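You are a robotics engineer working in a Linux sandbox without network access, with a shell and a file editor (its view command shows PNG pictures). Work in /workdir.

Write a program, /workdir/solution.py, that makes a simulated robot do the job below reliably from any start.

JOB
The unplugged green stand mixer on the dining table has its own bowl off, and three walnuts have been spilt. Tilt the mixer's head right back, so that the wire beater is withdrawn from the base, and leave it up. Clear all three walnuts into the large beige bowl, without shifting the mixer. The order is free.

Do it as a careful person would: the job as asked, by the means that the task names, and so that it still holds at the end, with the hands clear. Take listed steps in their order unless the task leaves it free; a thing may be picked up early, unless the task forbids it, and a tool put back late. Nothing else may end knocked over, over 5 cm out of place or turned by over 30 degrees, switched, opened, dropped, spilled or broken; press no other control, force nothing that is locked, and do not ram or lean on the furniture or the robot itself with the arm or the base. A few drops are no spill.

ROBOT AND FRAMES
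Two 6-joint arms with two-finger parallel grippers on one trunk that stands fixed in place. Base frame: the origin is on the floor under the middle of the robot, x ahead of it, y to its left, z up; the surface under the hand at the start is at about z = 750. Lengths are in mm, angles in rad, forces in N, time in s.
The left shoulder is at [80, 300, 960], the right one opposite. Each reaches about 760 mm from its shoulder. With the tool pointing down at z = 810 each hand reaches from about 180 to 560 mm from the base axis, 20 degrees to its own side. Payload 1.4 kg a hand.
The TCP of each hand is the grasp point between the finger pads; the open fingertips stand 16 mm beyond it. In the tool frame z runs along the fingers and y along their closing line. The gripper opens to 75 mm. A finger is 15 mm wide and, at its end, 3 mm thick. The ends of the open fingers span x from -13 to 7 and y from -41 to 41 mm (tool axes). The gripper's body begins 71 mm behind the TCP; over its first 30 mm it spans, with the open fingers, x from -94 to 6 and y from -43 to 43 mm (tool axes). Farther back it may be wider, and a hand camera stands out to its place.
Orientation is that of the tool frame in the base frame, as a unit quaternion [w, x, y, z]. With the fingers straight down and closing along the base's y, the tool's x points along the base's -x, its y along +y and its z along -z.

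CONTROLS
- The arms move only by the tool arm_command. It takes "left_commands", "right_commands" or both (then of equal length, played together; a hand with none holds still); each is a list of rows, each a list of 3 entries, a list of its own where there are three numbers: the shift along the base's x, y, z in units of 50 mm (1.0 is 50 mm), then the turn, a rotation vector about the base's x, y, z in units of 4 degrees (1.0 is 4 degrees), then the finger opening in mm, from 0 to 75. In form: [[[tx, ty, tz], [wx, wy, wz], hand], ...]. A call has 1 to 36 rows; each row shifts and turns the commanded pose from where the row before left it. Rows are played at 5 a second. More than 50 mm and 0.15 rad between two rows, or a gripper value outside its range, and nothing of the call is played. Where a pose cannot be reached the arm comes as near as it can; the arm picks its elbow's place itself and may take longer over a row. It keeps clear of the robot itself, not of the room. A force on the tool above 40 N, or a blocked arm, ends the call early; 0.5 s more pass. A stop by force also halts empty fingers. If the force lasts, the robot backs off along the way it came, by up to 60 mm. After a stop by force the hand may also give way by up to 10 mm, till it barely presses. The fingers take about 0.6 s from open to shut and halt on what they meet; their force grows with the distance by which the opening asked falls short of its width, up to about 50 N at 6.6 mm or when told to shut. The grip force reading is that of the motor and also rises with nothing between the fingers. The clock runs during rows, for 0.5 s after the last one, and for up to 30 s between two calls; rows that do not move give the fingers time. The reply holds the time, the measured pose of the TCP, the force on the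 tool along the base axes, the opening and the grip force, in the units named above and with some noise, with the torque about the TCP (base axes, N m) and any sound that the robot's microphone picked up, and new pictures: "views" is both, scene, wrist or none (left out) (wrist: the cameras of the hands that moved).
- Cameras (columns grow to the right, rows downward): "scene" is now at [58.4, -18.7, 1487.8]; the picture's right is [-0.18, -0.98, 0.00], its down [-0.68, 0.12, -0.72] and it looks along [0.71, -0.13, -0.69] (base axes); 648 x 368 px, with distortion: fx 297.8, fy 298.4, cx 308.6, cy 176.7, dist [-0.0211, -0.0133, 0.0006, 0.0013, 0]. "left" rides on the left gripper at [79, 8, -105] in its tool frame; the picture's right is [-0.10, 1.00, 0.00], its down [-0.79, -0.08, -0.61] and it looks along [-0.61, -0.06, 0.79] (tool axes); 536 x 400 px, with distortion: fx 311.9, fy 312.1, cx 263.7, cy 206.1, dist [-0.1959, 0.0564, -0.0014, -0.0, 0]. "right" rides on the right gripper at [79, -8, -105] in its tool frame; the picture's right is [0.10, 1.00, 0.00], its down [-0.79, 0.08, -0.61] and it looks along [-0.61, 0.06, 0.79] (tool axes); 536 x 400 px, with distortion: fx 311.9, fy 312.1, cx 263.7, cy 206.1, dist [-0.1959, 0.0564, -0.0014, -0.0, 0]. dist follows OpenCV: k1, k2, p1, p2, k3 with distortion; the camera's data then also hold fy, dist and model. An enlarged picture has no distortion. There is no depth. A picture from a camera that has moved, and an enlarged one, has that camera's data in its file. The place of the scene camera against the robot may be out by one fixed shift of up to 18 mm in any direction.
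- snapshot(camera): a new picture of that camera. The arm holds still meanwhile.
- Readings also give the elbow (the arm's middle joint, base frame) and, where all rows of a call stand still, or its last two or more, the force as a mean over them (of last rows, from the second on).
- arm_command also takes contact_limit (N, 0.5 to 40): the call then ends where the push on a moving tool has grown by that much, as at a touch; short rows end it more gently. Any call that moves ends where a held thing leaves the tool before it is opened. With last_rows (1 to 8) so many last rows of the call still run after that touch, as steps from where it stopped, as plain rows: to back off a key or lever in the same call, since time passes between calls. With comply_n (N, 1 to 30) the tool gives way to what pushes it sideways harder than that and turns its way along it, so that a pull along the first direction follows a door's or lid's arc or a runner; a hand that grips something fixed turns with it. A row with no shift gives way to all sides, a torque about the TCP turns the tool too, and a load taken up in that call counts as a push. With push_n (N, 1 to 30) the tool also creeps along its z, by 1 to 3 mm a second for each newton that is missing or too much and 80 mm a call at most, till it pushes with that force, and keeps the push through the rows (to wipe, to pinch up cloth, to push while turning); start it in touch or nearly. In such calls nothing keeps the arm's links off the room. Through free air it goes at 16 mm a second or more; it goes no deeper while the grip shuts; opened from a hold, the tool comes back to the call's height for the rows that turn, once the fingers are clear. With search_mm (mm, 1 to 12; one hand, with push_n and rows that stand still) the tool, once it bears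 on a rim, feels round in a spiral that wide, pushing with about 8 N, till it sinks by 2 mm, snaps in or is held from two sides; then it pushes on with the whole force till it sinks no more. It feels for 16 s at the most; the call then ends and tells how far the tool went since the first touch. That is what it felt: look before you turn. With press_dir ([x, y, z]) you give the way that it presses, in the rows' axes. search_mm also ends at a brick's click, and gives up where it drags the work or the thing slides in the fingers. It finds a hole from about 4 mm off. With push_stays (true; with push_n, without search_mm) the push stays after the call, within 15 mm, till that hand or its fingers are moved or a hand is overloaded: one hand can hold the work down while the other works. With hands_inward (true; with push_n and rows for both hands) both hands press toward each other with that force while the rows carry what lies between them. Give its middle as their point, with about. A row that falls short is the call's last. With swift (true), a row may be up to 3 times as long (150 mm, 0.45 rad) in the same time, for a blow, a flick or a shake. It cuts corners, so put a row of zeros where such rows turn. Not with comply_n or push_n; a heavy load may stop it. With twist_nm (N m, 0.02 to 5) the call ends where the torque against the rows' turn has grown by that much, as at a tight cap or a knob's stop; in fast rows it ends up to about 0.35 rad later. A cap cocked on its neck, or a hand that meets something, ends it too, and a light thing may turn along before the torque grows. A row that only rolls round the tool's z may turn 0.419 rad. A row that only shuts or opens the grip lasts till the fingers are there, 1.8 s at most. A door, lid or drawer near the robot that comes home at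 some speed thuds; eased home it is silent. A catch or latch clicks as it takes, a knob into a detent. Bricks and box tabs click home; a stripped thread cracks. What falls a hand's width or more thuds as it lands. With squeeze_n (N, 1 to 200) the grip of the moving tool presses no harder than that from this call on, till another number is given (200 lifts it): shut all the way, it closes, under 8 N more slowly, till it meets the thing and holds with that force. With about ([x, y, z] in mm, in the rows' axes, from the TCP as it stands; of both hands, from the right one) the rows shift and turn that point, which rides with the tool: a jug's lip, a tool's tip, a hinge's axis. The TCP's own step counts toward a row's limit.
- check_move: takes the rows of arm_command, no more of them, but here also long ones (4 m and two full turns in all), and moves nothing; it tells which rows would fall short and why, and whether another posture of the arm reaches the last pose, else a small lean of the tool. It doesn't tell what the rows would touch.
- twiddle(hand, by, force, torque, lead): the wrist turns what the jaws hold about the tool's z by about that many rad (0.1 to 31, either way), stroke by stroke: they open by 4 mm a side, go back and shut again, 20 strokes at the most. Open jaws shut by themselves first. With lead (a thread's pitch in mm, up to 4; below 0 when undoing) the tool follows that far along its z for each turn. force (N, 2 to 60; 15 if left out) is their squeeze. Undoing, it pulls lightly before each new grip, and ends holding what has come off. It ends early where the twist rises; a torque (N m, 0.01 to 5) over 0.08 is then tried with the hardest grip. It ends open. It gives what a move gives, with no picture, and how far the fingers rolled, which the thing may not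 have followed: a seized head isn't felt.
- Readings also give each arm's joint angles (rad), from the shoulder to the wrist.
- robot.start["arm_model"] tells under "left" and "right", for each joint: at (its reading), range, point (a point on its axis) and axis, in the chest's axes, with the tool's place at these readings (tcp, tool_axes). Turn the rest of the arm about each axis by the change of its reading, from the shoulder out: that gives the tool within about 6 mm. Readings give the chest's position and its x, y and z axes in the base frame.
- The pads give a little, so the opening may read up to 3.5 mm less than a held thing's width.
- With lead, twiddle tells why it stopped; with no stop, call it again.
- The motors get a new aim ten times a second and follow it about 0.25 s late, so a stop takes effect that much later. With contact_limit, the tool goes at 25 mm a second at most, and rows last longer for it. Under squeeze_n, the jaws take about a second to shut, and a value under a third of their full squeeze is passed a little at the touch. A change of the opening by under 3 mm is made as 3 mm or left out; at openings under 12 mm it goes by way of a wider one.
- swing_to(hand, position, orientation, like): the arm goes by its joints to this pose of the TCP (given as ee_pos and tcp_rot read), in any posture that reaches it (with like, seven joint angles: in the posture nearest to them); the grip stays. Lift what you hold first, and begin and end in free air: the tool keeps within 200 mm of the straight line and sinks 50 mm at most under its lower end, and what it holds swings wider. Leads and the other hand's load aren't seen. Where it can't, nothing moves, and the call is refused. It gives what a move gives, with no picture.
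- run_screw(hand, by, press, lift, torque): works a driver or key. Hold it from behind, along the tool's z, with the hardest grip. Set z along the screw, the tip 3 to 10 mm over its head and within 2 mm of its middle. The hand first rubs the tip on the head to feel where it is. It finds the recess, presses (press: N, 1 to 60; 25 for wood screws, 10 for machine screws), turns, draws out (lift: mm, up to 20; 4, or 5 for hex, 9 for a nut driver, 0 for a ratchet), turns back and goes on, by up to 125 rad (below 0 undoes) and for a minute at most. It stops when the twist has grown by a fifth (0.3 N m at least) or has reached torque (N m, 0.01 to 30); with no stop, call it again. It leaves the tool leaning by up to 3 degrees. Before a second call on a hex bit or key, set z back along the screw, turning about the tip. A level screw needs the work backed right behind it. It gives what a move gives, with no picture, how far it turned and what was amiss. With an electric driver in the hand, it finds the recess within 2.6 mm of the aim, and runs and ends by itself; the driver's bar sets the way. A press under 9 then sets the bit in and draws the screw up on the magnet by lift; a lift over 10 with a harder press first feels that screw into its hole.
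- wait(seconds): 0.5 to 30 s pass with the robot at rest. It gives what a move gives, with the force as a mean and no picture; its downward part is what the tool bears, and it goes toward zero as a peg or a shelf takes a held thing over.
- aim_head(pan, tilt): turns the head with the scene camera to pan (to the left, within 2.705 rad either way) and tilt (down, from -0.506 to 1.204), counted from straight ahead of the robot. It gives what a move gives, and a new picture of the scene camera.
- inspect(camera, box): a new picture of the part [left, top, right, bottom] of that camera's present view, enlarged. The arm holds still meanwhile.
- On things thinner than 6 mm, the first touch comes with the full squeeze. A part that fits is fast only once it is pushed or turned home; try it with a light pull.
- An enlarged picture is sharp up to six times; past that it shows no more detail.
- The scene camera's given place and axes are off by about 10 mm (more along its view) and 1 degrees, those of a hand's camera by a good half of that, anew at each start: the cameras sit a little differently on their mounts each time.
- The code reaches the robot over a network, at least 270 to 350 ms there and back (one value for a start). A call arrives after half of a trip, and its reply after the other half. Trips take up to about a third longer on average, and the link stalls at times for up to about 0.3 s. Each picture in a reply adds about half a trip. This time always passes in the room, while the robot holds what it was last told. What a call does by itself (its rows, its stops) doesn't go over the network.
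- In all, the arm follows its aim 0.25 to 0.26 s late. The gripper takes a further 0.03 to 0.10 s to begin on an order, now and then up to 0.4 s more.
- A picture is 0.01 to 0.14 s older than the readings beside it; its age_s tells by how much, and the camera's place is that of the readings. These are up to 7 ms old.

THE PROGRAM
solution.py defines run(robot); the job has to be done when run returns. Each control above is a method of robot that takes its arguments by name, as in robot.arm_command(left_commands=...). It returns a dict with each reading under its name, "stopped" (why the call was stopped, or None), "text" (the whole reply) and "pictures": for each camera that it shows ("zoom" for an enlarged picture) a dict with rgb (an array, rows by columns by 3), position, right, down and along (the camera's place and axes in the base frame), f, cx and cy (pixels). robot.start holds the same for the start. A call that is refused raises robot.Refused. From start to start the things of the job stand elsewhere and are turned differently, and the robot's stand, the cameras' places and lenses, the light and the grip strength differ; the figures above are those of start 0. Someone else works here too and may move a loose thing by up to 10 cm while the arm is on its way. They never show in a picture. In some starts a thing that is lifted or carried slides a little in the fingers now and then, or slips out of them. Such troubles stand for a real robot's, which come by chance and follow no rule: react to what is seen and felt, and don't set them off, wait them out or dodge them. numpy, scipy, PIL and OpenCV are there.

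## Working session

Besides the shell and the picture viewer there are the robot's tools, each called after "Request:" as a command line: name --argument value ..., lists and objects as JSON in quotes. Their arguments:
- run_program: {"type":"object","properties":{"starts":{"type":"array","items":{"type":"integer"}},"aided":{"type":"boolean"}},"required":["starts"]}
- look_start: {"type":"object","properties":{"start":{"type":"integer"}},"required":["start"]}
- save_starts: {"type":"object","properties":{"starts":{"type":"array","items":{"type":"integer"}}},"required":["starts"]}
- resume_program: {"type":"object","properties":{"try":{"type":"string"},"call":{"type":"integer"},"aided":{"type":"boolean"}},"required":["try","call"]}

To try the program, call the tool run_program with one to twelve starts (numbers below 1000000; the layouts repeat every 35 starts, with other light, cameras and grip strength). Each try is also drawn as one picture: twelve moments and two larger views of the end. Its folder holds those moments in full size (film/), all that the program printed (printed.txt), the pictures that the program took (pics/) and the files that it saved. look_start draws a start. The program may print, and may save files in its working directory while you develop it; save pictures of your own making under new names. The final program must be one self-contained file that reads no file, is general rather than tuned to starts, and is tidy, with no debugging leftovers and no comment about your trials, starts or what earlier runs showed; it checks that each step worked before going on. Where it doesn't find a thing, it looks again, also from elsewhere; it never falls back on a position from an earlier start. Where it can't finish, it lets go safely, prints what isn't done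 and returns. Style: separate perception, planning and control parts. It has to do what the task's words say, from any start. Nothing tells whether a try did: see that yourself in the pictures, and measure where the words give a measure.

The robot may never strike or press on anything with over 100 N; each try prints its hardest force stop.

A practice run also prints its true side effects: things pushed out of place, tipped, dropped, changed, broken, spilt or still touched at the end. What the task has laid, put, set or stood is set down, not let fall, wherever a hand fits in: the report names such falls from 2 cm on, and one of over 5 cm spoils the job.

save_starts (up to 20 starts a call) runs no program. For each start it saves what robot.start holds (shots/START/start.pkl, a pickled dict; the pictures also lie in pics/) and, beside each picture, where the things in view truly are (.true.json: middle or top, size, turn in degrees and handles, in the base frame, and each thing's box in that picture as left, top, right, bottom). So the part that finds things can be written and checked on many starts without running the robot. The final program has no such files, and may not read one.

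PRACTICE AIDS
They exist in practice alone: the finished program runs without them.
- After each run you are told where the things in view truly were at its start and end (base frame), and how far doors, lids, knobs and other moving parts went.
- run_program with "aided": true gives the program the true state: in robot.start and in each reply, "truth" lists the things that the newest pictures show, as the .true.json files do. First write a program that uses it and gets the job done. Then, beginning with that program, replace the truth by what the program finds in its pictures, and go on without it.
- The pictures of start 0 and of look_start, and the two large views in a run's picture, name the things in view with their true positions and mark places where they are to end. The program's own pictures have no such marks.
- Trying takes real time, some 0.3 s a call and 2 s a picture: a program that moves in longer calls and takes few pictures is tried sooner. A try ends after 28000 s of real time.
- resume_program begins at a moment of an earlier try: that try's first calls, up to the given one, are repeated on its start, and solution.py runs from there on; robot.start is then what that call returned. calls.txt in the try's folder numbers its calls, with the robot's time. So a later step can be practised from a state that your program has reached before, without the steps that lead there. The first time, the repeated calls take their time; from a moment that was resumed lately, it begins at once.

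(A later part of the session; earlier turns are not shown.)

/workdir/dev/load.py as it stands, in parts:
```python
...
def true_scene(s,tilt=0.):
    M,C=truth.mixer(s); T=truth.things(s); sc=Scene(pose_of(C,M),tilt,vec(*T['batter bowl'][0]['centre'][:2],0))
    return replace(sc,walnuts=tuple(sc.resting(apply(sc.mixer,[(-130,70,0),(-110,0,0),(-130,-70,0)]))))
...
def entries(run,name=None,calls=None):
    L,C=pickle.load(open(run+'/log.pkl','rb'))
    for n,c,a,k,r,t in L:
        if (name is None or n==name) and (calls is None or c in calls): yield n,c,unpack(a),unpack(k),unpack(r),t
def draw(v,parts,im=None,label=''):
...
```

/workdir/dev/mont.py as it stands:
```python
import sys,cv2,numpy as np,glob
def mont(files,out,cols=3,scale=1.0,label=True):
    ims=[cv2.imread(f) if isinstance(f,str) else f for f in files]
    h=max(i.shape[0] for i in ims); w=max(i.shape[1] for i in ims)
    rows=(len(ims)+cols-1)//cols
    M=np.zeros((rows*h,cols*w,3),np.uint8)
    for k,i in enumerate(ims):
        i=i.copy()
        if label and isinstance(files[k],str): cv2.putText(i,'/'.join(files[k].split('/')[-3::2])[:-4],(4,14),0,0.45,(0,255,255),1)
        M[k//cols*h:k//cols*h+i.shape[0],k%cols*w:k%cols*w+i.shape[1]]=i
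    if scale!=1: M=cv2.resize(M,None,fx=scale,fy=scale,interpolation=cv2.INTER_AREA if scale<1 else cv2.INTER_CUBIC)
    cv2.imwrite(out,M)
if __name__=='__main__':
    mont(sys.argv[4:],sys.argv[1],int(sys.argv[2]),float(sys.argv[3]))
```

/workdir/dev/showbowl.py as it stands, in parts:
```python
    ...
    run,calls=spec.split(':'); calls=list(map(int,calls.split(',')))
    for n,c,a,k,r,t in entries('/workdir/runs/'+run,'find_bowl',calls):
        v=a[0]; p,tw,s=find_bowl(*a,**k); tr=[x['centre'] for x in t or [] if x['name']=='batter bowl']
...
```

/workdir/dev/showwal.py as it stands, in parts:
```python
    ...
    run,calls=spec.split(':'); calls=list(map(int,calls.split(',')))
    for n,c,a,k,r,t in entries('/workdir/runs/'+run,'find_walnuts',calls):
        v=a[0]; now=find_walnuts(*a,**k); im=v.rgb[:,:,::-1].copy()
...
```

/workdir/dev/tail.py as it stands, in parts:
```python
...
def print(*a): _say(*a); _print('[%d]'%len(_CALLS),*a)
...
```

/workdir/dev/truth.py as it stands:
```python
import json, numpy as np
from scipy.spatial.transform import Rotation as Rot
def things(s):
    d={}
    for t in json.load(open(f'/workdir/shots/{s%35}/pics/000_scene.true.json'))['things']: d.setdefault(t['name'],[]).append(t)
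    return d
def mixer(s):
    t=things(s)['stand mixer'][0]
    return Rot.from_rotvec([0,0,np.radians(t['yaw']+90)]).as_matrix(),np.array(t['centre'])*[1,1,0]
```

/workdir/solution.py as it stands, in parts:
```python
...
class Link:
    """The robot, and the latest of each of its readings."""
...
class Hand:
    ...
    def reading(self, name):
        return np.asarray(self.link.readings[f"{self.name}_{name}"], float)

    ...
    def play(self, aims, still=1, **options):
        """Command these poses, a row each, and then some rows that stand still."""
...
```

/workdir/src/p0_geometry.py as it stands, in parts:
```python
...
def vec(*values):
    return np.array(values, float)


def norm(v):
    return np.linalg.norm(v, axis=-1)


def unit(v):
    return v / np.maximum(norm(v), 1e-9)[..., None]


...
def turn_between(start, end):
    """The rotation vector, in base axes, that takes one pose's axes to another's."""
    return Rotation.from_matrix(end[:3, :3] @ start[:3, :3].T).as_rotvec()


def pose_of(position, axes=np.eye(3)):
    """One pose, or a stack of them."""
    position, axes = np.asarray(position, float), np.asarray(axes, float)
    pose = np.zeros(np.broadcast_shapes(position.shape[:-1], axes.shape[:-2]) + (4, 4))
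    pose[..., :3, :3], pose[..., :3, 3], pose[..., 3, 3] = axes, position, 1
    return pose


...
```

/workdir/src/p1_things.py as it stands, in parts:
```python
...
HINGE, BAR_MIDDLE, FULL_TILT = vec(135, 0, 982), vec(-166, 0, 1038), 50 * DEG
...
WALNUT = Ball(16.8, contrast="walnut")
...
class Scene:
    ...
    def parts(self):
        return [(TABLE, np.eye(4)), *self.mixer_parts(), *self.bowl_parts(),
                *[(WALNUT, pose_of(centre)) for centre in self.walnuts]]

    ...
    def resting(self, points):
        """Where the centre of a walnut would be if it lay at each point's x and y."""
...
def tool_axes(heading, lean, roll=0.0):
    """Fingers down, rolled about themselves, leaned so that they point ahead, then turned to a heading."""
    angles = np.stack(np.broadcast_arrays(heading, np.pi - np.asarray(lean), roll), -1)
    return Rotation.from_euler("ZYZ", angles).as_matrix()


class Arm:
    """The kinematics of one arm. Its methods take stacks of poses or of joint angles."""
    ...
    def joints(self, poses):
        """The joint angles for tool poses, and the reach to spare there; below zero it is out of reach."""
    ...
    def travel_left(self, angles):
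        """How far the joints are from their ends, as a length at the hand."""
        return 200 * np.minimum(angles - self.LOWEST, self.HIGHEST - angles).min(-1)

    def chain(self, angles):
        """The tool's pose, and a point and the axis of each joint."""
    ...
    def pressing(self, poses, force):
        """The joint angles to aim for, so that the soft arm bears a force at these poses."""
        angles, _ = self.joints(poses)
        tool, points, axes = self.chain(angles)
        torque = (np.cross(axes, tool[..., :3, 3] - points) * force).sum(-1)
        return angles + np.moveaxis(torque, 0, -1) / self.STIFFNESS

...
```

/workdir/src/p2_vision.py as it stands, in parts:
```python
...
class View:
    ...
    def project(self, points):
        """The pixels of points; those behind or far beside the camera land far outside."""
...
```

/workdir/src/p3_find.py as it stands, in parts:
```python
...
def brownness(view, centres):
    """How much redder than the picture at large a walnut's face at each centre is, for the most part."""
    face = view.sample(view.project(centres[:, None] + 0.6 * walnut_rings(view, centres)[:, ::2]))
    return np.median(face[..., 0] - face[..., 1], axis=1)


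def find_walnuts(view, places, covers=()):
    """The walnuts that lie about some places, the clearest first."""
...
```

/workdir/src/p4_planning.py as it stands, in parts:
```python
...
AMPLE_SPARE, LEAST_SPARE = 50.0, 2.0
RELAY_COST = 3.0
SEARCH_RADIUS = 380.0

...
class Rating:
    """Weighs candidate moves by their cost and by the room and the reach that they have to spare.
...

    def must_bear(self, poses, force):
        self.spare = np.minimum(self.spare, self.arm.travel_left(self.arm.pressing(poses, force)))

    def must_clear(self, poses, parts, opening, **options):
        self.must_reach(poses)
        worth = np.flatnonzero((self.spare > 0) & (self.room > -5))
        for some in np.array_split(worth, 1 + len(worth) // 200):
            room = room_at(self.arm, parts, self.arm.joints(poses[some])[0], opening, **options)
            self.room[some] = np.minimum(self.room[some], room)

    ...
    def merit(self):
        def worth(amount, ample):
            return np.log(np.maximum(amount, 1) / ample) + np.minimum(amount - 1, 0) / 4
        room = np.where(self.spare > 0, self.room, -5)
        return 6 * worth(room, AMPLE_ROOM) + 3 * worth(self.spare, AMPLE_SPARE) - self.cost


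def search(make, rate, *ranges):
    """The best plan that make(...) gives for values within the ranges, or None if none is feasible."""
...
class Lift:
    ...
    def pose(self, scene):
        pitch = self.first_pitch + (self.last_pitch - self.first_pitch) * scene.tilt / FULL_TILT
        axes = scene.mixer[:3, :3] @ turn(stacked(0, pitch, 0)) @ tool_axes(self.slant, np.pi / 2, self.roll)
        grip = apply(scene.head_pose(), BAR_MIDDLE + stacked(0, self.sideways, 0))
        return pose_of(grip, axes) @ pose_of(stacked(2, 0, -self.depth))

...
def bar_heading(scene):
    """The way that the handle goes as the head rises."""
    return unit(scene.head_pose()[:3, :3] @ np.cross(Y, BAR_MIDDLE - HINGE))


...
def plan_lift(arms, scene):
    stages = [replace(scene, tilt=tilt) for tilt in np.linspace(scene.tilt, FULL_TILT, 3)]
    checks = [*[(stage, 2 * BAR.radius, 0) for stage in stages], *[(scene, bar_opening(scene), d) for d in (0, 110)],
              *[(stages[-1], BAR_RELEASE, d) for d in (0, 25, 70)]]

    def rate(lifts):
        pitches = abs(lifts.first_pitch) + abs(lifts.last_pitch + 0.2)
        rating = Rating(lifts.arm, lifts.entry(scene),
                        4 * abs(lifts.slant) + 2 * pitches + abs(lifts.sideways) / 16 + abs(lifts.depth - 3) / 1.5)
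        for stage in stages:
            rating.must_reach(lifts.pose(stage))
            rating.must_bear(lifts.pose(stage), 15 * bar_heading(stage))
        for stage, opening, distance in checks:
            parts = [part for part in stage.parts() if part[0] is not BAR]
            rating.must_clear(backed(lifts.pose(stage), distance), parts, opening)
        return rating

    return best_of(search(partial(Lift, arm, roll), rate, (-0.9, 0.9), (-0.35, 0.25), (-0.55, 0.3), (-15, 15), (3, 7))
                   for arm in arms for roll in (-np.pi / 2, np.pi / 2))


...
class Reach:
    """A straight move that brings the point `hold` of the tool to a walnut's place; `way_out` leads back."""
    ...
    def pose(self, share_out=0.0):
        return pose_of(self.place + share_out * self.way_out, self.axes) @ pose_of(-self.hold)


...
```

View /tmp/m.png

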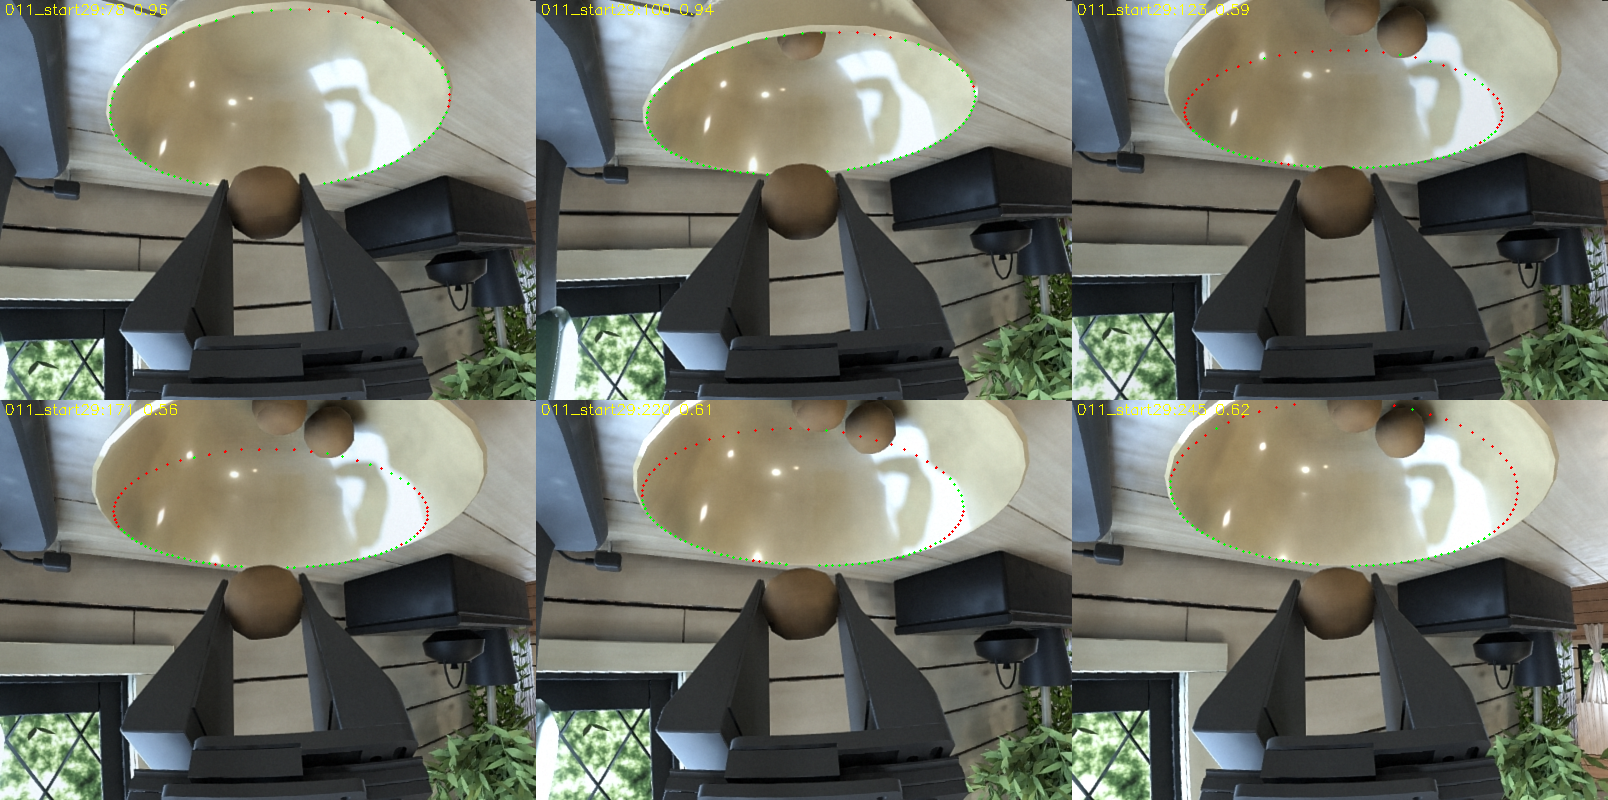

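```bash
cd /workdir; cat > /tmp/t.py <<'E'
exec(open('/workdir/dev/load.py').read())
import re
for run in ['010_start0','010_start1','010_start2','010_start6','011_start9','011_start18','011_start28','011_start29']:
    L,C=pickle.load(open('/workdir/runs/'+run+'/log.pkl','rb')); txt=open('/workdir/runs/'+run+'/log.txt').read()
    sw=[(int(c),float(t),float(p)) for c,t,p in re.findall(r'\[(\d+)\] from (\S+) push (\S+)',txt)]
    hand=re.search(r'plan_lift (\w+)',txt)[1]; arm=Arm(hand)
    force=4; out=[]
    for i,(c,t,p) in enumerate(sw[:-1]):
        r=C[c-1][2]; P=pose_of(r[hand+'_ee_pos'],Rotation.from_quat(np.roll(r[hand+'_tcp_rot'],-1)).as_matrix())
        f=-np.array(r[hand+'_mean force']); q=arm.joints(P)[0]; qa=arm.pressing(P,unit(f)*force); A=arm.chain(qa)[0]
        out.append((force,p,round(norm(A[:3,3]-P[:3,3])),round(norm(turn_between(P,A)),2),round(abs(qa-q).max(),2)))
        if sw[i+1][0]!=c+1: print('  break',out[-1]); force=4; continue
        force=max(0,force+np.interp(sw[i+1][1]-t,(0.4,1.3,2.2,4),(2,0,0,-2))); force=round(float(force),1)
    print(run,[tuple(map(float,o)) for o in sorted(out,key=lambda o:-o[2])[:3]])
    swc={c for c,_,_ in sw}
    F=[(round(float(max(norm(np.array(r[h+'_contact_force'])) for h in('left','right'))),1),i+1) for i,(c,a,r) in enumerate(C) if c=='arm_command' and not {i+1,i}&swc]
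    print('    forces',np.percentile([f for f,_ in F],[50,90]),sorted(F)[-7:])
E
python3 /tmp/t.py
```

```text
010_start0 [(12.0, 11.1, 140.0, 0.45, 0.29), (12.0, 14.1, 132.0, 0.43, 0.27), (10.0, 10.9, 120.0, 0.38, 0.24)]
    forces [3.6 6.6] [(7.3, 190), (7.5, 139), (8.1, 76), (8.2, 140), (8.7, 132), (10.0, 177), (11.6, 91)]
010_start1 [(13.6, 10.6, 148.0, 0.5, 0.32), (11.6, 11.2, 132.0, 0.44, 0.28), (11.8, 15.6, 128.0, 0.44, 0.28)]
    forces [4.1 7.2] [(7.2, 133), (7.3, 68), (7.7, 130), (7.7, 137), (7.9, 110), (10.4, 61), (10.5, 125)]
010_start2 [(11.6, 13.5, 125.0, 0.43, 0.26), (11.6, 10.6, 124.0, 0.42, 0.26), (9.6, 11.3, 106.0, 0.36, 0.21)]
    forces [3.2 6.3] [(6.3, 2), (6.4, 90), (7.1, 97), (7.1, 98), (7.7, 74), (8.3, 113), (8.5, 101)]
010_start6 [(32.0, 5.0, 215.0, 0.57, 0.37), (13.8, 12.1, 169.0, 0.54, 0.33), (13.8, 14.4, 161.0, 0.51, 0.31)]
    forces [4.2 7.3] [(8.0, 113), (8.1, 110), (8.2, 111), (8.3, 84), (8.3, 108), (8.9, 135), (9.2, 109)]
  break (11.8, 14.5, 131, np.float64(0.44), np.float64(0.27))
011_start9 [(11.8, 14.5, 131.0, 0.44, 0.27), (13.6, 12.3, 117.0, 0.37, 0.25), (12.0, 10.7, 110.0, 0.34, 0.23)]
    forces [3.4 5.6] [(5.7, 124), (5.7, 142), (6.5, 121), (6.9, 106), (7.3, 118), (7.5, 113), (9.6, 120)]
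011_start18 [(11.4, 13.3, 113.0, 0.39, 0.2), (10.8, 11.0, 111.0, 0.38, 0.2), (9.5, 10.0, 98.0, 0.33, 0.17)]
    forces [4.9 7.1] [(7.8, 70), (7.9, 154), (8.1, 69), (8.9, 102), (9.2, 139), (9.3, 138), (15.2, 96)]
011_start28 [(11.2, 9.7, 131.0, 0.43, 0.26), (9.2, 10.5, 110.0, 0.35, 0.22), (9.6, 14.2, 94.0, 0.31, 0.19)]
    forces [3.9 7.5] [(7.9, 93), (8.2, 132), (8.3, 68), (8.3, 140), (8.6, 136), (10.3, 60), (13.9, 135)]
011_start29 [(12.7, 9.9, 151.0, 0.47, 0.31), (10.7, 11.2, 130.0, 0.4, 0.26), (11.8, 14.6, 111.0, 0.35, 0.23)]
    forces [4.8 8.6] [(10.5, 170), (11.4, 101), (11.8, 83), (13.4, 190), (17.0, 191), (18.0, 192), (29.7, 194)]
```

```bash
cd /workdir; ls dev; grep -l blocked runs/*/printed.txt runs/*/log.txt 2>/dev/null; grep -h blocked runs/00*/printed.txt | cut -c1-200 | head
```

```text
G.pkl
G2.pkl
bowlfit.py
build.sh
camcorr.pkl
colors.py
e1.py
e2.py
e3.py
findtest.py
fingerfit.py
geomfit.py
geomfit2.py
lib0.py
load.py
mont.py
plantest.py
showalign.py
showbowl.py
showwal.py
tail.py
truth.py
runs/009_start2/printed.txt
runs/009_start29/printed.txt
runs/011_start9/printed.txt
runs/011_start9/log.txt
Setback: the left arm was stopped: stopped in row 7 (left hand): the arm was blocked (forearm on something outside); the commanded pose is now the measured one.
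Setback: the left arm was stopped: stopped in row 7 (left hand): the arm was blocked (forearm on something outside); the commanded pose is now the measured one.
Setback: the left arm was stopped: stopped in row 6 (left hand): the arm was blocked (forearm on something outside); the commanded pose is now the measured one.
Setback: the left arm was stopped: stopped in row 7 (left hand): the arm was blocked (forearm on something outside); the commanded pose is now the measured one.
Setback: the left arm was stopped: stopped in row 6 (left hand): the arm was blocked (forearm on something outside); the commanded pose is now the measured one.
Setback: the left arm was stopped: stopped in row 7 (left hand): the arm was blocked (forearm on something outside); the commanded pose is now the measured one.
Setback: the left arm was stopped: stopped in row 7 (left hand): the arm was blocked (forearm on something outside); the commanded pose is now the measured one.
Setback: the left arm was stopped: stopped in row 7 (left hand): the arm was blocked (forearm on something outside); the commanded pose is now the measured one.
Setback: the left arm was stopped: stopped in row 6 (left hand): the arm was blocked (forearm on something outside); the commanded pose is now the measured one.
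Setback: the left arm was stopped: stopped in row 6 (left hand): the arm was blocked (forearm on something outside); the commanded pose is now the measured one.
```

```bash
cd /workdir; cat > dev/e4.py <<'E'

class H(Hand):
    def calibrate(self,p): pass
class S(dict): pass
def run(robot):
    np.set_printoptions(suppress=True,precision=2)
    link=Link(robot); robot.start.setdefault('pictures',{}); robot.start['pictures'].setdefault('right',None)
    h=H(link,'right'); h.opening=0.0; P=h.pose
    def to(force,still,pace=10):
        aim=h.arm.chain(h.arm.pressing(P,-force*Z))[0]
        rows=1+int(max(norm((aim-h.aim)[:3,3])/pace,norm(turn_between(h.aim,aim))/(0.004*pace)))
        way=np.linspace(*h.arm.joints(np.array([h.aim,aim]))[0],rows+1)[1:]
        st=''
        try: h.play(h.arm.chain(way)[0],still=still)
        except Setback as e: st=str(e)[26:90]
        print(force,'rows',rows,still,'off',round(norm((aim-h.pose)[:3,3])),round(norm(turn_between(h.pose,aim)),2),'dq',h.arm.joints(aim)[0]-h.arm.joints(h.pose)[0],'F',h.reading('contact_force'),'t',link.readings['time'],st)
        return not st
    for f in (6,9,11,12,13,14,15,16,17,18,20):
        if not to(f,3): break
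    for still,pace in ((0,10),(0,30)):
        h.aim=h.pose
        if to(20,still,pace): to(20,5); to(0,1,30)
    h.aim=h.pose
    for f in (10,12,14,16,18,20,22):
        if not to(f,0,30): break
    to(0,1,30)
E
cat src/p[0-9]*.py dev/e4.py > solution.py
```

```text
(no output)
```

Request:
resume_program --try "011_start9" --call 17

```text
start 9: the program ran to its end; ended at 83 s after 20 calls; force stops 0; side effects: stand mixer head is still touched; picture: runs/012_start9/film.png
truly, at the start (base frame, mm): stand mixer head middle [693.0, -13.0, 1036.0], turned to -0.0 degrees (shut 0.0, open 50.0); walnut middle [643.0, -163.0, 800.0], turned 45.0 degrees; batter bowl middle [354.0, 60.0, 796.0], turned 9.0 degrees; walnut middle [544.0, -64.0, 800.0], turned 45.0 degrees; walnut middle [608.0, -99.0, 806.0], turned 45.0 degrees; stand mixer beater middle [636.0, -71.0, 881.0], turned to 0.0 degrees (shut 0.0, open 180.0); stand mixer plug middle [757.0, 219.0, 771.0], turned 45.0 degrees; stand mixer middle [686.0, -21.0, 862.0], turned -45.0 degrees
truly, at the end (base frame, mm): stand mixer head middle [693.0, -13.0, 1036.0], turned to -0.0 degrees (shut 0.0, open 50.0); walnut middle [643.0, -163.0, 800.0], turned 45.0 degrees; batter bowl middle [354.0, 60.0, 796.0], turned 9.0 degrees; walnut middle [544.0, -64.0, 800.0], turned 45.0 degrees; walnut middle [608.0, -99.0, 806.0], turned 45.0 degrees; stand mixer beater middle [637.0, -71.0, 881.0], turned to 0.0 degrees (shut 0.0, open 180.0); stand mixer speed dial middle [798.0, -13.0, 1038.0], turned to 0.0 degrees (shut 0.0, open 120.0); stand mixer middle [686.0, -21.0, 862.0], turned -45.0 degrees; black box lid middle [78.0, 729.0, 870.0], turned -45.0 degrees; black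 wooden box middle [78.0, 729.0, 806.0], turned -45.0 degrees
truly, parts that move: stand mixer head turns from 0 (shut) to 50 (open) degrees: -0 at the start, -0 to -0 on the way, -0 at the end; stand mixer beater turns from 0 (shut) to 180 (open) degrees: 0 at the start, 0 to 0 on the way, 0 at the end; stand mixer speed dial turns from 0 (shut) to 120 (open) degrees: 0 at the start, 0 to 0 on the way, 0 at the end
6 rows 7 3 off 65 0.22 dq [0.   0.03 0.03 0.14 0.01 0.02] F [0.3 1.4 6.1] t 44.7 
9 rows 4 3 off 95 0.32 dq [0.   0.05 0.05 0.2  0.   0.04] F [ 0.  -0.7  8. ] t 47.0 
11 rows 3 3 off 116 0.39 dq [0.   0.06 0.06 0.24 0.01 0.05] F [-1.4 -0.4 10.4] t 49.1 
12 rows 2 3 off 127 0.43 dq [0.   0.07 0.06 0.27 0.   0.05] F [-3.  -0.2 11.6] t 51.0 
13 rows 2 3 off 137 0.47 dq [0.   0.07 0.07 0.29 0.   0.05] F [ 0.3 -0.2 12.6] t 52.9 
14 rows 2 3 off 148 0.5 dq [0.   0.08 0.07 0.31 0.01 0.06] F [-0.9 -0.3 12.8] t 54.8 
15 rows 2 3 off 158 0.54 dq [0.   0.09 0.08 0.34 0.01 0.06] F [-0.3 -0.8 14.5] t 56.7 
16 rows 2 3 off 168 0.57 dq [0.   0.09 0.08 0.36 0.   0.07] F [-1.8 -1.5 14.1] t 58.6 
17 rows 2 3 off 176 0.61 dq [0.   0.1  0.09 0.38 0.01 0.07] F [-1.3 -0.5 15.6] t 60.5 
18 rows 2 3 off 186 0.64 dq [0.   0.1  0.09 0.4  0.01 0.08] F [-1.4  0.3 16.5] t 62.4 
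20 rows 3 3 off 219 0.77 dq [0.   0.11 0.1  0.51 0.01 0.08] F [-3.3 -2.   3.5] t 65.0  stopped in row 6 (right hand): the arm was blocked; the command
20 rows 22 0 off 219 0.76 dq [0.02 0.12 0.12 0.48 0.05 0.09] F [-5.6 -1.2  2.4] t 70.9  stopped in row 22 (right hand): the arm was blocked; the comman
20 rows 8 0 off 220 0.76 dq [0.02 0.11 0.12 0.47 0.06 0.09] F [-6.3 -0.6  2.5] t 73.9  stopped in row 8 (right hand): the arm was blocked; the command
10 rows 4 0 off 105 0.35 dq [0.01 0.05 0.07 0.2  0.05 0.05] F [-12.1  -5.5  11.1] t 75.6 
12 rows 1 0 off 126 0.42 dq [0.01 0.06 0.08 0.24 0.05 0.05] F [-9.4 -5.2 13.9] t 76.7 
14 rows 1 0 off 145 0.49 dq [0.01 0.07 0.09 0.29 0.05 0.06] F [-13.   -6.3  15.6] t 77.8 
16 rows 1 0 off 163 0.55 dq [0.01 0.07 0.11 0.32 0.05 0.07] F [-15.1  -6.   16.4] t 78.9 
18 rows 1 0 off 184 0.62 dq [0.01 0.08 0.12 0.37 0.05 0.08] F [-14.7  -6.6  19.6] t 80.0 
20 rows 1 0 off 220 0.76 dq [0.01 0.11 0.13 0.46 0.06 0.1 ] F [-4.1 -0.5  4.2] t 81.5  stopped in row 1 (right hand): the arm was blocked; the command
0 rows 1 1 off 4 0.02 dq [ 0.   -0.01  0.02 -0.02  0.02  0.  ] F [ 3.3 -1.9  1.6] t 82.8
```

```bash
cd /workdir; cat > dev/e4.py <<'E'

class H(Hand):
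    def calibrate(self,p): pass
def run(robot):
    np.set_printoptions(suppress=True,precision=2)
    link=Link(robot); robot.start.setdefault('pictures',{}); robot.start['pictures'].setdefault('right',None)
    h=H(link,'right'); h.opening=0.0; P=h.pose
    def to(force,still,pace=10):
        aim=h.arm.chain(h.arm.pressing(P,force*Z))[0]
        rows=1+int(max(norm((aim-h.aim)[:3,3])/pace,norm(turn_between(h.aim,aim))/(0.004*pace)))
        way=np.linspace(*h.arm.joints(np.array([h.aim,aim]))[0],rows+1)[1:]
        st=''; Q=h.pose
        try: h.play(h.arm.chain(way)[0],still=still)
        except Setback as e: st=str(e)[26:90]
        if not st: Q=h.pose
        print(force,'rows',rows,still,'off',round(norm((aim-Q)[:3,3])),round(norm(turn_between(Q,aim)),2),'dq',h.arm.joints(aim)[0]-h.arm.joints(Q)[0],'F',h.reading('contact_force'),h.tcp,st)
        return not st
    for f in (8,11,12,13,14,15,16,17,18,19,20,21,22):
        if not to(f,3): break
    h.aim=h.pose
    for f in (12,14,16,18,20,22):
        if not to(f,0,30): break
    to(0,1,30)
E
cat src/p[0-9]*.py dev/e4.py > solution.py; grep -n "open 26" runs/010_start1/log.txt
```

```text
46:   [54] right open 26 width 25.8 force 0.0 tcp [ 652.5  -99.8 1252.3]
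```

Request:
resume_program --try "010_start1" --call 53

```text
start 1: the program ran to its end; ended at 131 s after 14 calls; force stops 0; side effects: stand mixer head is still touched; picture: runs/013_start1/film.png
truly, at the start (base frame, mm): stand mixer head middle [681.0, -100.0, 1036.0], turned to -0.0 degrees (shut 0.0, open 50.0); walnut middle [540.0, -170.0, 800.0], turned 0.0 degrees; batter bowl middle [552.0, 191.0, 796.0], turned -163.0 degrees; walnut middle [540.0, -30.0, 800.0], turned 0.0 degrees; walnut middle [560.0, -100.0, 806.0], turned 0.0 degrees; stand mixer beater middle [600.0, -100.0, 881.0], turned to 0.0 degrees (shut 0.0, open 180.0); stand mixer middle [670.0, -100.0, 862.0], turned -90.0 degrees
truly, at the end (base frame, mm): stand mixer head middle [766.0, -100.0, 1112.0], turned to 50.0 degrees (shut 0.0, open 50.0); walnut middle [540.0, -170.0, 800.0], turned 0.0 degrees; batter bowl middle [552.0, 191.0, 796.0], turned -163.0 degrees; walnut middle [540.0, -30.0, 800.0], turned 0.0 degrees; walnut middle [560.0, -100.0, 806.0], turned 0.0 degrees; stand mixer beater middle [596.0, -100.0, 1074.0], turned to 0.1 degrees (shut 0.0, open 180.0); stand mixer middle [670.0, -100.0, 862.0], turned -90.0 degrees
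truly, parts that move: stand mixer head turns from 0 (shut) to 50 (open) degrees: -0 at the start, -0 to 50 on the way, 50 at the end; stand mixer beater turns from 0 (shut) to 180 (open) degrees: 0 at the start, 0 to 0.1 on the way, 0.1 at the end
8 rows 12 3 off 108 0.3 dq [ 0.   -0.06 -0.05 -0.19 -0.    0.03] F [-5.4 -0.8 -8. ] [ 651.5 -101.4 1256.8] 
11 rows 5 3 off 149 0.42 dq [ 0.   -0.08 -0.06 -0.26 -0.01  0.05] F [ -4.6  -1.6 -11.7] [ 651.1 -101.6 1258.5] 
12 rows 2 3 off 162 0.46 dq [-0.   -0.09 -0.07 -0.28 -0.01  0.05] F [ -7.   -2.  -13.9] [ 650.6 -100.6 1259. ] 
13 rows 2 3 off 176 0.49 dq [ 0.   -0.09 -0.08 -0.3  -0.01  0.05] F [ -5.8  -1.  -13.9] [ 650.8 -101.7 1259.5] 
14 rows 2 3 off 189 0.53 dq [-0.   -0.1  -0.08 -0.33 -0.01  0.06] F [ -5.7  -1.6 -17. ] [ 650.5 -101.4 1260. ] 
15 rows 2 3 off 202 0.57 dq [ 0.   -0.11 -0.09 -0.35 -0.01  0.06] F [ -5.4  -0.9 -16.5] [ 650.5 -101.9 1261. ] 
16 rows 2 3 off 215 0.61 dq [-0.   -0.12 -0.09 -0.37 -0.01  0.07] F [ -4.5  -1.9 -16.5] [ 650.2 -101.6 1261.5] 
17 rows 2 3 off 229 0.65 dq [-0.   -0.12 -0.1  -0.4  -0.01  0.07] F [ -4.9  -2.3 -17.6] [ 649.9 -101.7 1261.8] 
18 rows 2 3 off 243 0.69 dq [-0.   -0.13 -0.11 -0.42 -0.01  0.08] F [-8.  -3.7 -6. ] [ 648.2 -100.2 1250.7]  stopped in row 5 (right hand): the arm was blocked; the command
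12 rows 6 0 off 163 0.46 dq [ 0.   -0.1  -0.04 -0.29 -0.02  0.05] F [-21.6  -6.5 -19.7] [ 654.8 -101.9 1259.9] 
14 rows 1 0 off 190 0.54 dq [-0.   -0.12 -0.05 -0.35 -0.03  0.06] F [-25.6  -9.5 -24.4] [ 654.7 -101.9 1261.2] 
16 rows 1 0 off 217 0.61 dq [-0.   -0.14 -0.04 -0.4  -0.03  0.07] F [-23.1  -8.9 -26.3] [ 657.1 -102.1 1263.4] 
18 rows 1 0 off 245 0.69 dq [-0.   -0.16 -0.05 -0.44 -0.04  0.08] F [-20.   -5.5  -8. ] [ 654.2 -100.5 1252.8]  stopped in row 1 (right hand): the arm was blocked; the command
0 rows 1 1 off 1 0.02 dq [-0.01 -0.01  0.01 -0.01 -0.03 -0.  ] F [-10.9  -1.4  -2.2] [ 654.  -100.2 1252.5]
```

```bash
cd /workdir
python3 - <<'E'
import re
p='/workdir/src/p4_planning.py'; s=open(p).read()
s=s.replace('''    def must_bear(self, poses, force):
        self.spare = np.minimum(self.spare, self.arm.travel_left(self.arm.pressing(poses, force)))
''','''    def must_bear(self, poses, force):
        aims = self.arm.pressing(poses, force)
        self.spare = np.minimum(self.spare, self.arm.travel_left(aims))
        self.cost = self.cost + 40 * np.maximum(abs(aims - self.arm.joints(poses)[0]).max(-1) - EASY_FLEX, 0)
''')
s=s.replace("RELAY_COST = 3.0\n","EASY_FLEX = 0.25  # how far a soft joint may give under a load at no cost\nRELAY_COST = 3.0\n")
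s=s.replace("abs(lifts.depth - 3) / 1.5)","(lifts.depth - 5) / 4)").replace("(-0.9, 0.9), (-0.35, 0.25), (-0.55, 0.3), (-15, 15), (3, 7))","(-0.9, 0.9), (-0.4, 0.25), (-0.6, 0.3), (-15, 15), (5, 8))")
s=s.replace("rating.must_bear(lifts.pose(stage), 15 * bar_heading(stage))","rating.must_bear(lifts.pose(stage), (15 if stage is stages[0] else 12) * bar_heading(stage))")
open(p,'w').write(s)
E
cat > /tmp/t.py <<'E'
exec(open('/workdir/dev/load.py').read())
arms=[Arm('left'),Arm('right')]
for s in (0,1,2,6,9,18,28,29):
    sc=true_scene(s); l=plan_lift(arms,sc); a=l.arm
    st=[replace(sc,tilt=x) for x in (0,FULL_TILT/2,FULL_TILT)]
    print(s,a.name,np.degrees([l.roll,l.slant,l.first_pitch,l.last_pitch]),round(l.sideways),round(l.depth),round(l.merit,1),'spare',[round(float(a.joints(l.pose(x))[1])) for x in st],'flex15',[round(float(abs(a.pressing(l.pose(x),15*bar_heading(x))-a.joints(l.pose(x))[0]).max()),2) for x in st])
sc=true_scene(29,FULL_TILT); sc=replace(sc,walnuts=()); a=arms[0]
rng=np.random.default_rng(0); att=rng.uniform((-1.2,0.3,-2),(1.2,1.0,2),(1500,3)); axes=tool_axes(*att.T)
for x in (30,15,0,-15,-30,-45):
    row=[]
    for y in (45,30,15,0,-15,-30,-45):
        pl=sc.resting(sc.bowl+vec(x,y,0))+4*Z
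        r=Reach(a,pl+0*att,axes,vec(0,0,8),111*(Z+0.4*axes[...,2]/axes[...,2:,2]*(1,1,0)))
        R=Rating(a,r.pose(1.),np.zeros(len(att)))
        for sh in (0,.25,.6,1): R.must_clear(r.pose(sh),sc.parts(),42)
        i=R.merit.argmax(); row.append('%5.1f(%3.0f %2.0f %4.0f)'%(R.merit[i],*np.degrees(att[i])))
    print(x,' '.join(row))
E
python3 /tmp/t.py
```

```text
0 right [-90.    0.1  -2.  -14.4] -1 5 -2.6 spare [94, 83, 36] flex15 [0.29, 0.22, 0.08]
1 right [-90.   -0.4   0.5 -11.6] 0 5 -0.1 spare [99, 83, 52] flex15 [0.25, 0.2, 0.08]
2 right [-90.    8.3  -0.5 -19.4] -1 6 -2.8 spare [96, 68, 29] flex15 [0.25, 0.19, 0.05]
6 right [-90.   -0.6  -4.9 -19.4] 3 8 -9.0 spare [86, 118, 14] flex15 [0.35, 0.25, 0.07]
9 right [ 90.   -2.8  -1.5 -19.1] 2 6 -3.2 spare [93, 71, 24] flex15 [0.25, 0.19, 0.06]
18 left [-90.  -20.4  -3.  -16.9] 0 8 -9.2 spare [65, 59, 13] flex15 [0.25, 0.22, 0.12]
28 right [ 90.   -2.   -1.3 -17. ] 0 6 -5.7 spare [101, 116, 32] flex15 [0.34, 0.26, 0.08]
29 right [-90.   32.1  12.7  -8.3] 0 6 -3.6 spare [87, 90, 56] flex15 [0.14, 0.14, 0.1]
30  -8.7( -5 47   68) -16.3(-28 46   43) -18.8(-24 43   76) -19.7(-34 56   36) -18.8( 14 49  -72) -17.1(  0 47  -82)  -9.7( -5 46  -73)
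15  -9.5( -0 45   50) -16.7(-29 41   27) -18.3(-28 46   43) -19.4( -3 51  -29) -19.3(-29 56   33) -18.4( -5 46  -73) -11.8( -9 45  -65)
0 -11.5(  7 46   33) -13.6( -8 39   17) -12.6(-29 41   12) -17.0(  6 53    6) -16.1( -1 44  -30) -14.9(  6 40  -19) -11.7( -3 39  -47)
-15 -14.5( 15 44   37) -12.9( -1 35   23)  -8.4( -8 36   11)  -8.7(-18 39   -2)  -9.5( -3 38  -11) -15.9(-26 44  -31)  -8.7(-25 41  -47)
-30 -16.7(  9 38   26) -13.0( 12 35   23) -17.9( 15 35   17) -16.9(-18 39   -2) -14.5(-21 35  -23) -13.1(-21 35  -23) -13.5(-27 36  -47)
-45 -16.2(-10 39   27) -16.5(-19 34    9) -15.9(-20 40    1) -16.9(-18 39   -2) -16.5(-18 39   -2) -16.3(-14 33  -31) -16.5(-27 35  -47)
```

```bash
cd /workdir; cat > dev/walstat.py <<'E'
exec(open('/workdir/dev/load.py').read())
# replays the scene-camera walnut searches of aided runs; lists misses and false finds
import collections
ims=[]; n=collections.Counter(); B=[]
for run in sys.argv[1:]:
    off=None
    for name,c,a,k,r,t in entries(run):
        T=lambda nm:[np.array(x['centre']) for x in t or [] if x['name']==nm]
        if name=='find_bowl' and not isinstance(a[0],HandView) and T('batter bowl'): off=(r[0]-T('batter bowl')[0])*(1,1,0)
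        if name!='find_walnuts' or isinstance(a[0],HandView): continue
        v,places=a[:2]; got=find_walnuts(*a,**k); tr=[w+off for w in T('walnut')]
        want=[w for w in tr if norm(places-w).min()<9]
        miss=[w for w in want if all(norm(w-g)>14 for g in got)]; false=[g for g in got if all(norm(w-g)>14 for w in tr)]
        n['want']+=len(want); n['miss']+=len(miss); n['false']+=len(false)
        B+=[(round(float(brownness(v,g[None])[0]),3),any(g is f for f in false)) for g in got]
        if miss or false:
            print(run[-11:],c,'miss',[w.round().tolist() for w in miss],'false',[w.round().tolist() for w in false])
            for w in miss+false:
                p=v.project(w).astype(int); im=v.rgb[:,:,::-1].copy()
                for g in got: im=draw(v,[(WALNUT,pose_of(g))],im)
                im=np.pad(im,((80,80),(80,80),(0,0)))[p[1]+20:p[1]+140,p[0]+20:p[0]+140]; im=cv2.resize(im,(200,200)); cv2.putText(im,f'{run[-11:]}:{c}',(2,12),0,.4,(0,255,255)); ims.append(im)
print(n,'true min',sorted(b for b,f in B if not f)[:8],'false max',sorted(b for b,f in B if f)[-5:])
if ims:
    while len(ims)%7: ims.append(ims[0]*0)
    cv2.imwrite('/tmp/m.png',np.vstack([np.hstack(ims[i:i+7]) for i in range(0,min(len(ims),28),7)]))
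E
python3 dev/walstat.py runs/010_* runs/011_*
```

```text
/010_start0 124 miss [] false [[561.0, -49.0, 765.0]]
/010_start0 184 miss [] false [[561.0, -49.0, 765.0]]
/010_start1 117 miss [] false [[505.0, -1.0, 765.0]]
011_start18 56 miss [[649.0, 14.0, 806.0]] false []
011_start18 84 miss [] false [[533.0, 48.0, 765.0]]
011_start18 91 miss [] false [[532.0, 48.0, 765.0]]
011_start18 115 miss [[474.0, 235.0, 771.0]] false []
011_start18 116 miss [] false [[532.0, 49.0, 764.0]]
011_start18 123 miss [] false [[530.0, 44.0, 764.0]]
011_start18 188 miss [[497.0, 188.0, 771.0]] false []
011_start18 189 miss [] false [[532.0, 62.0, 765.0]]
011_start28 52 miss [] false [[542.0, 46.0, 765.0]]
011_start28 115 miss [] false [[543.0, 46.0, 765.0]]
011_start28 122 miss [] false [[542.0, 46.0, 765.0]]
/011_start9 6 miss [[601.0, -96.0, 806.0]] false []
/011_start9 31 miss [[596.0, -100.0, 806.0]] false []
/011_start9 79 miss [[595.0, -101.0, 806.0]] false [[482.0, -49.0, 765.0]]
/011_start9 105 miss [[595.0, -101.0, 806.0]] false []
/011_start9 131 miss [[595.0, -101.0, 806.0]] false []
/011_start9 135 miss [[595.0, -101.0, 806.0]] false []
/011_start9 139 miss [] false [[551.0, 24.0, 764.0]]
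/011_start9 168 miss [] false [[483.0, -63.0, 765.0]]
Counter({'want': 178, 'false': 14, 'miss': 9}) true min [0.056, 0.059, 0.07, 0.086, 0.091, 0.092, 0.093, 0.102] false max [0.077, 0.079, 0.081, 0.089, 0.102]
```

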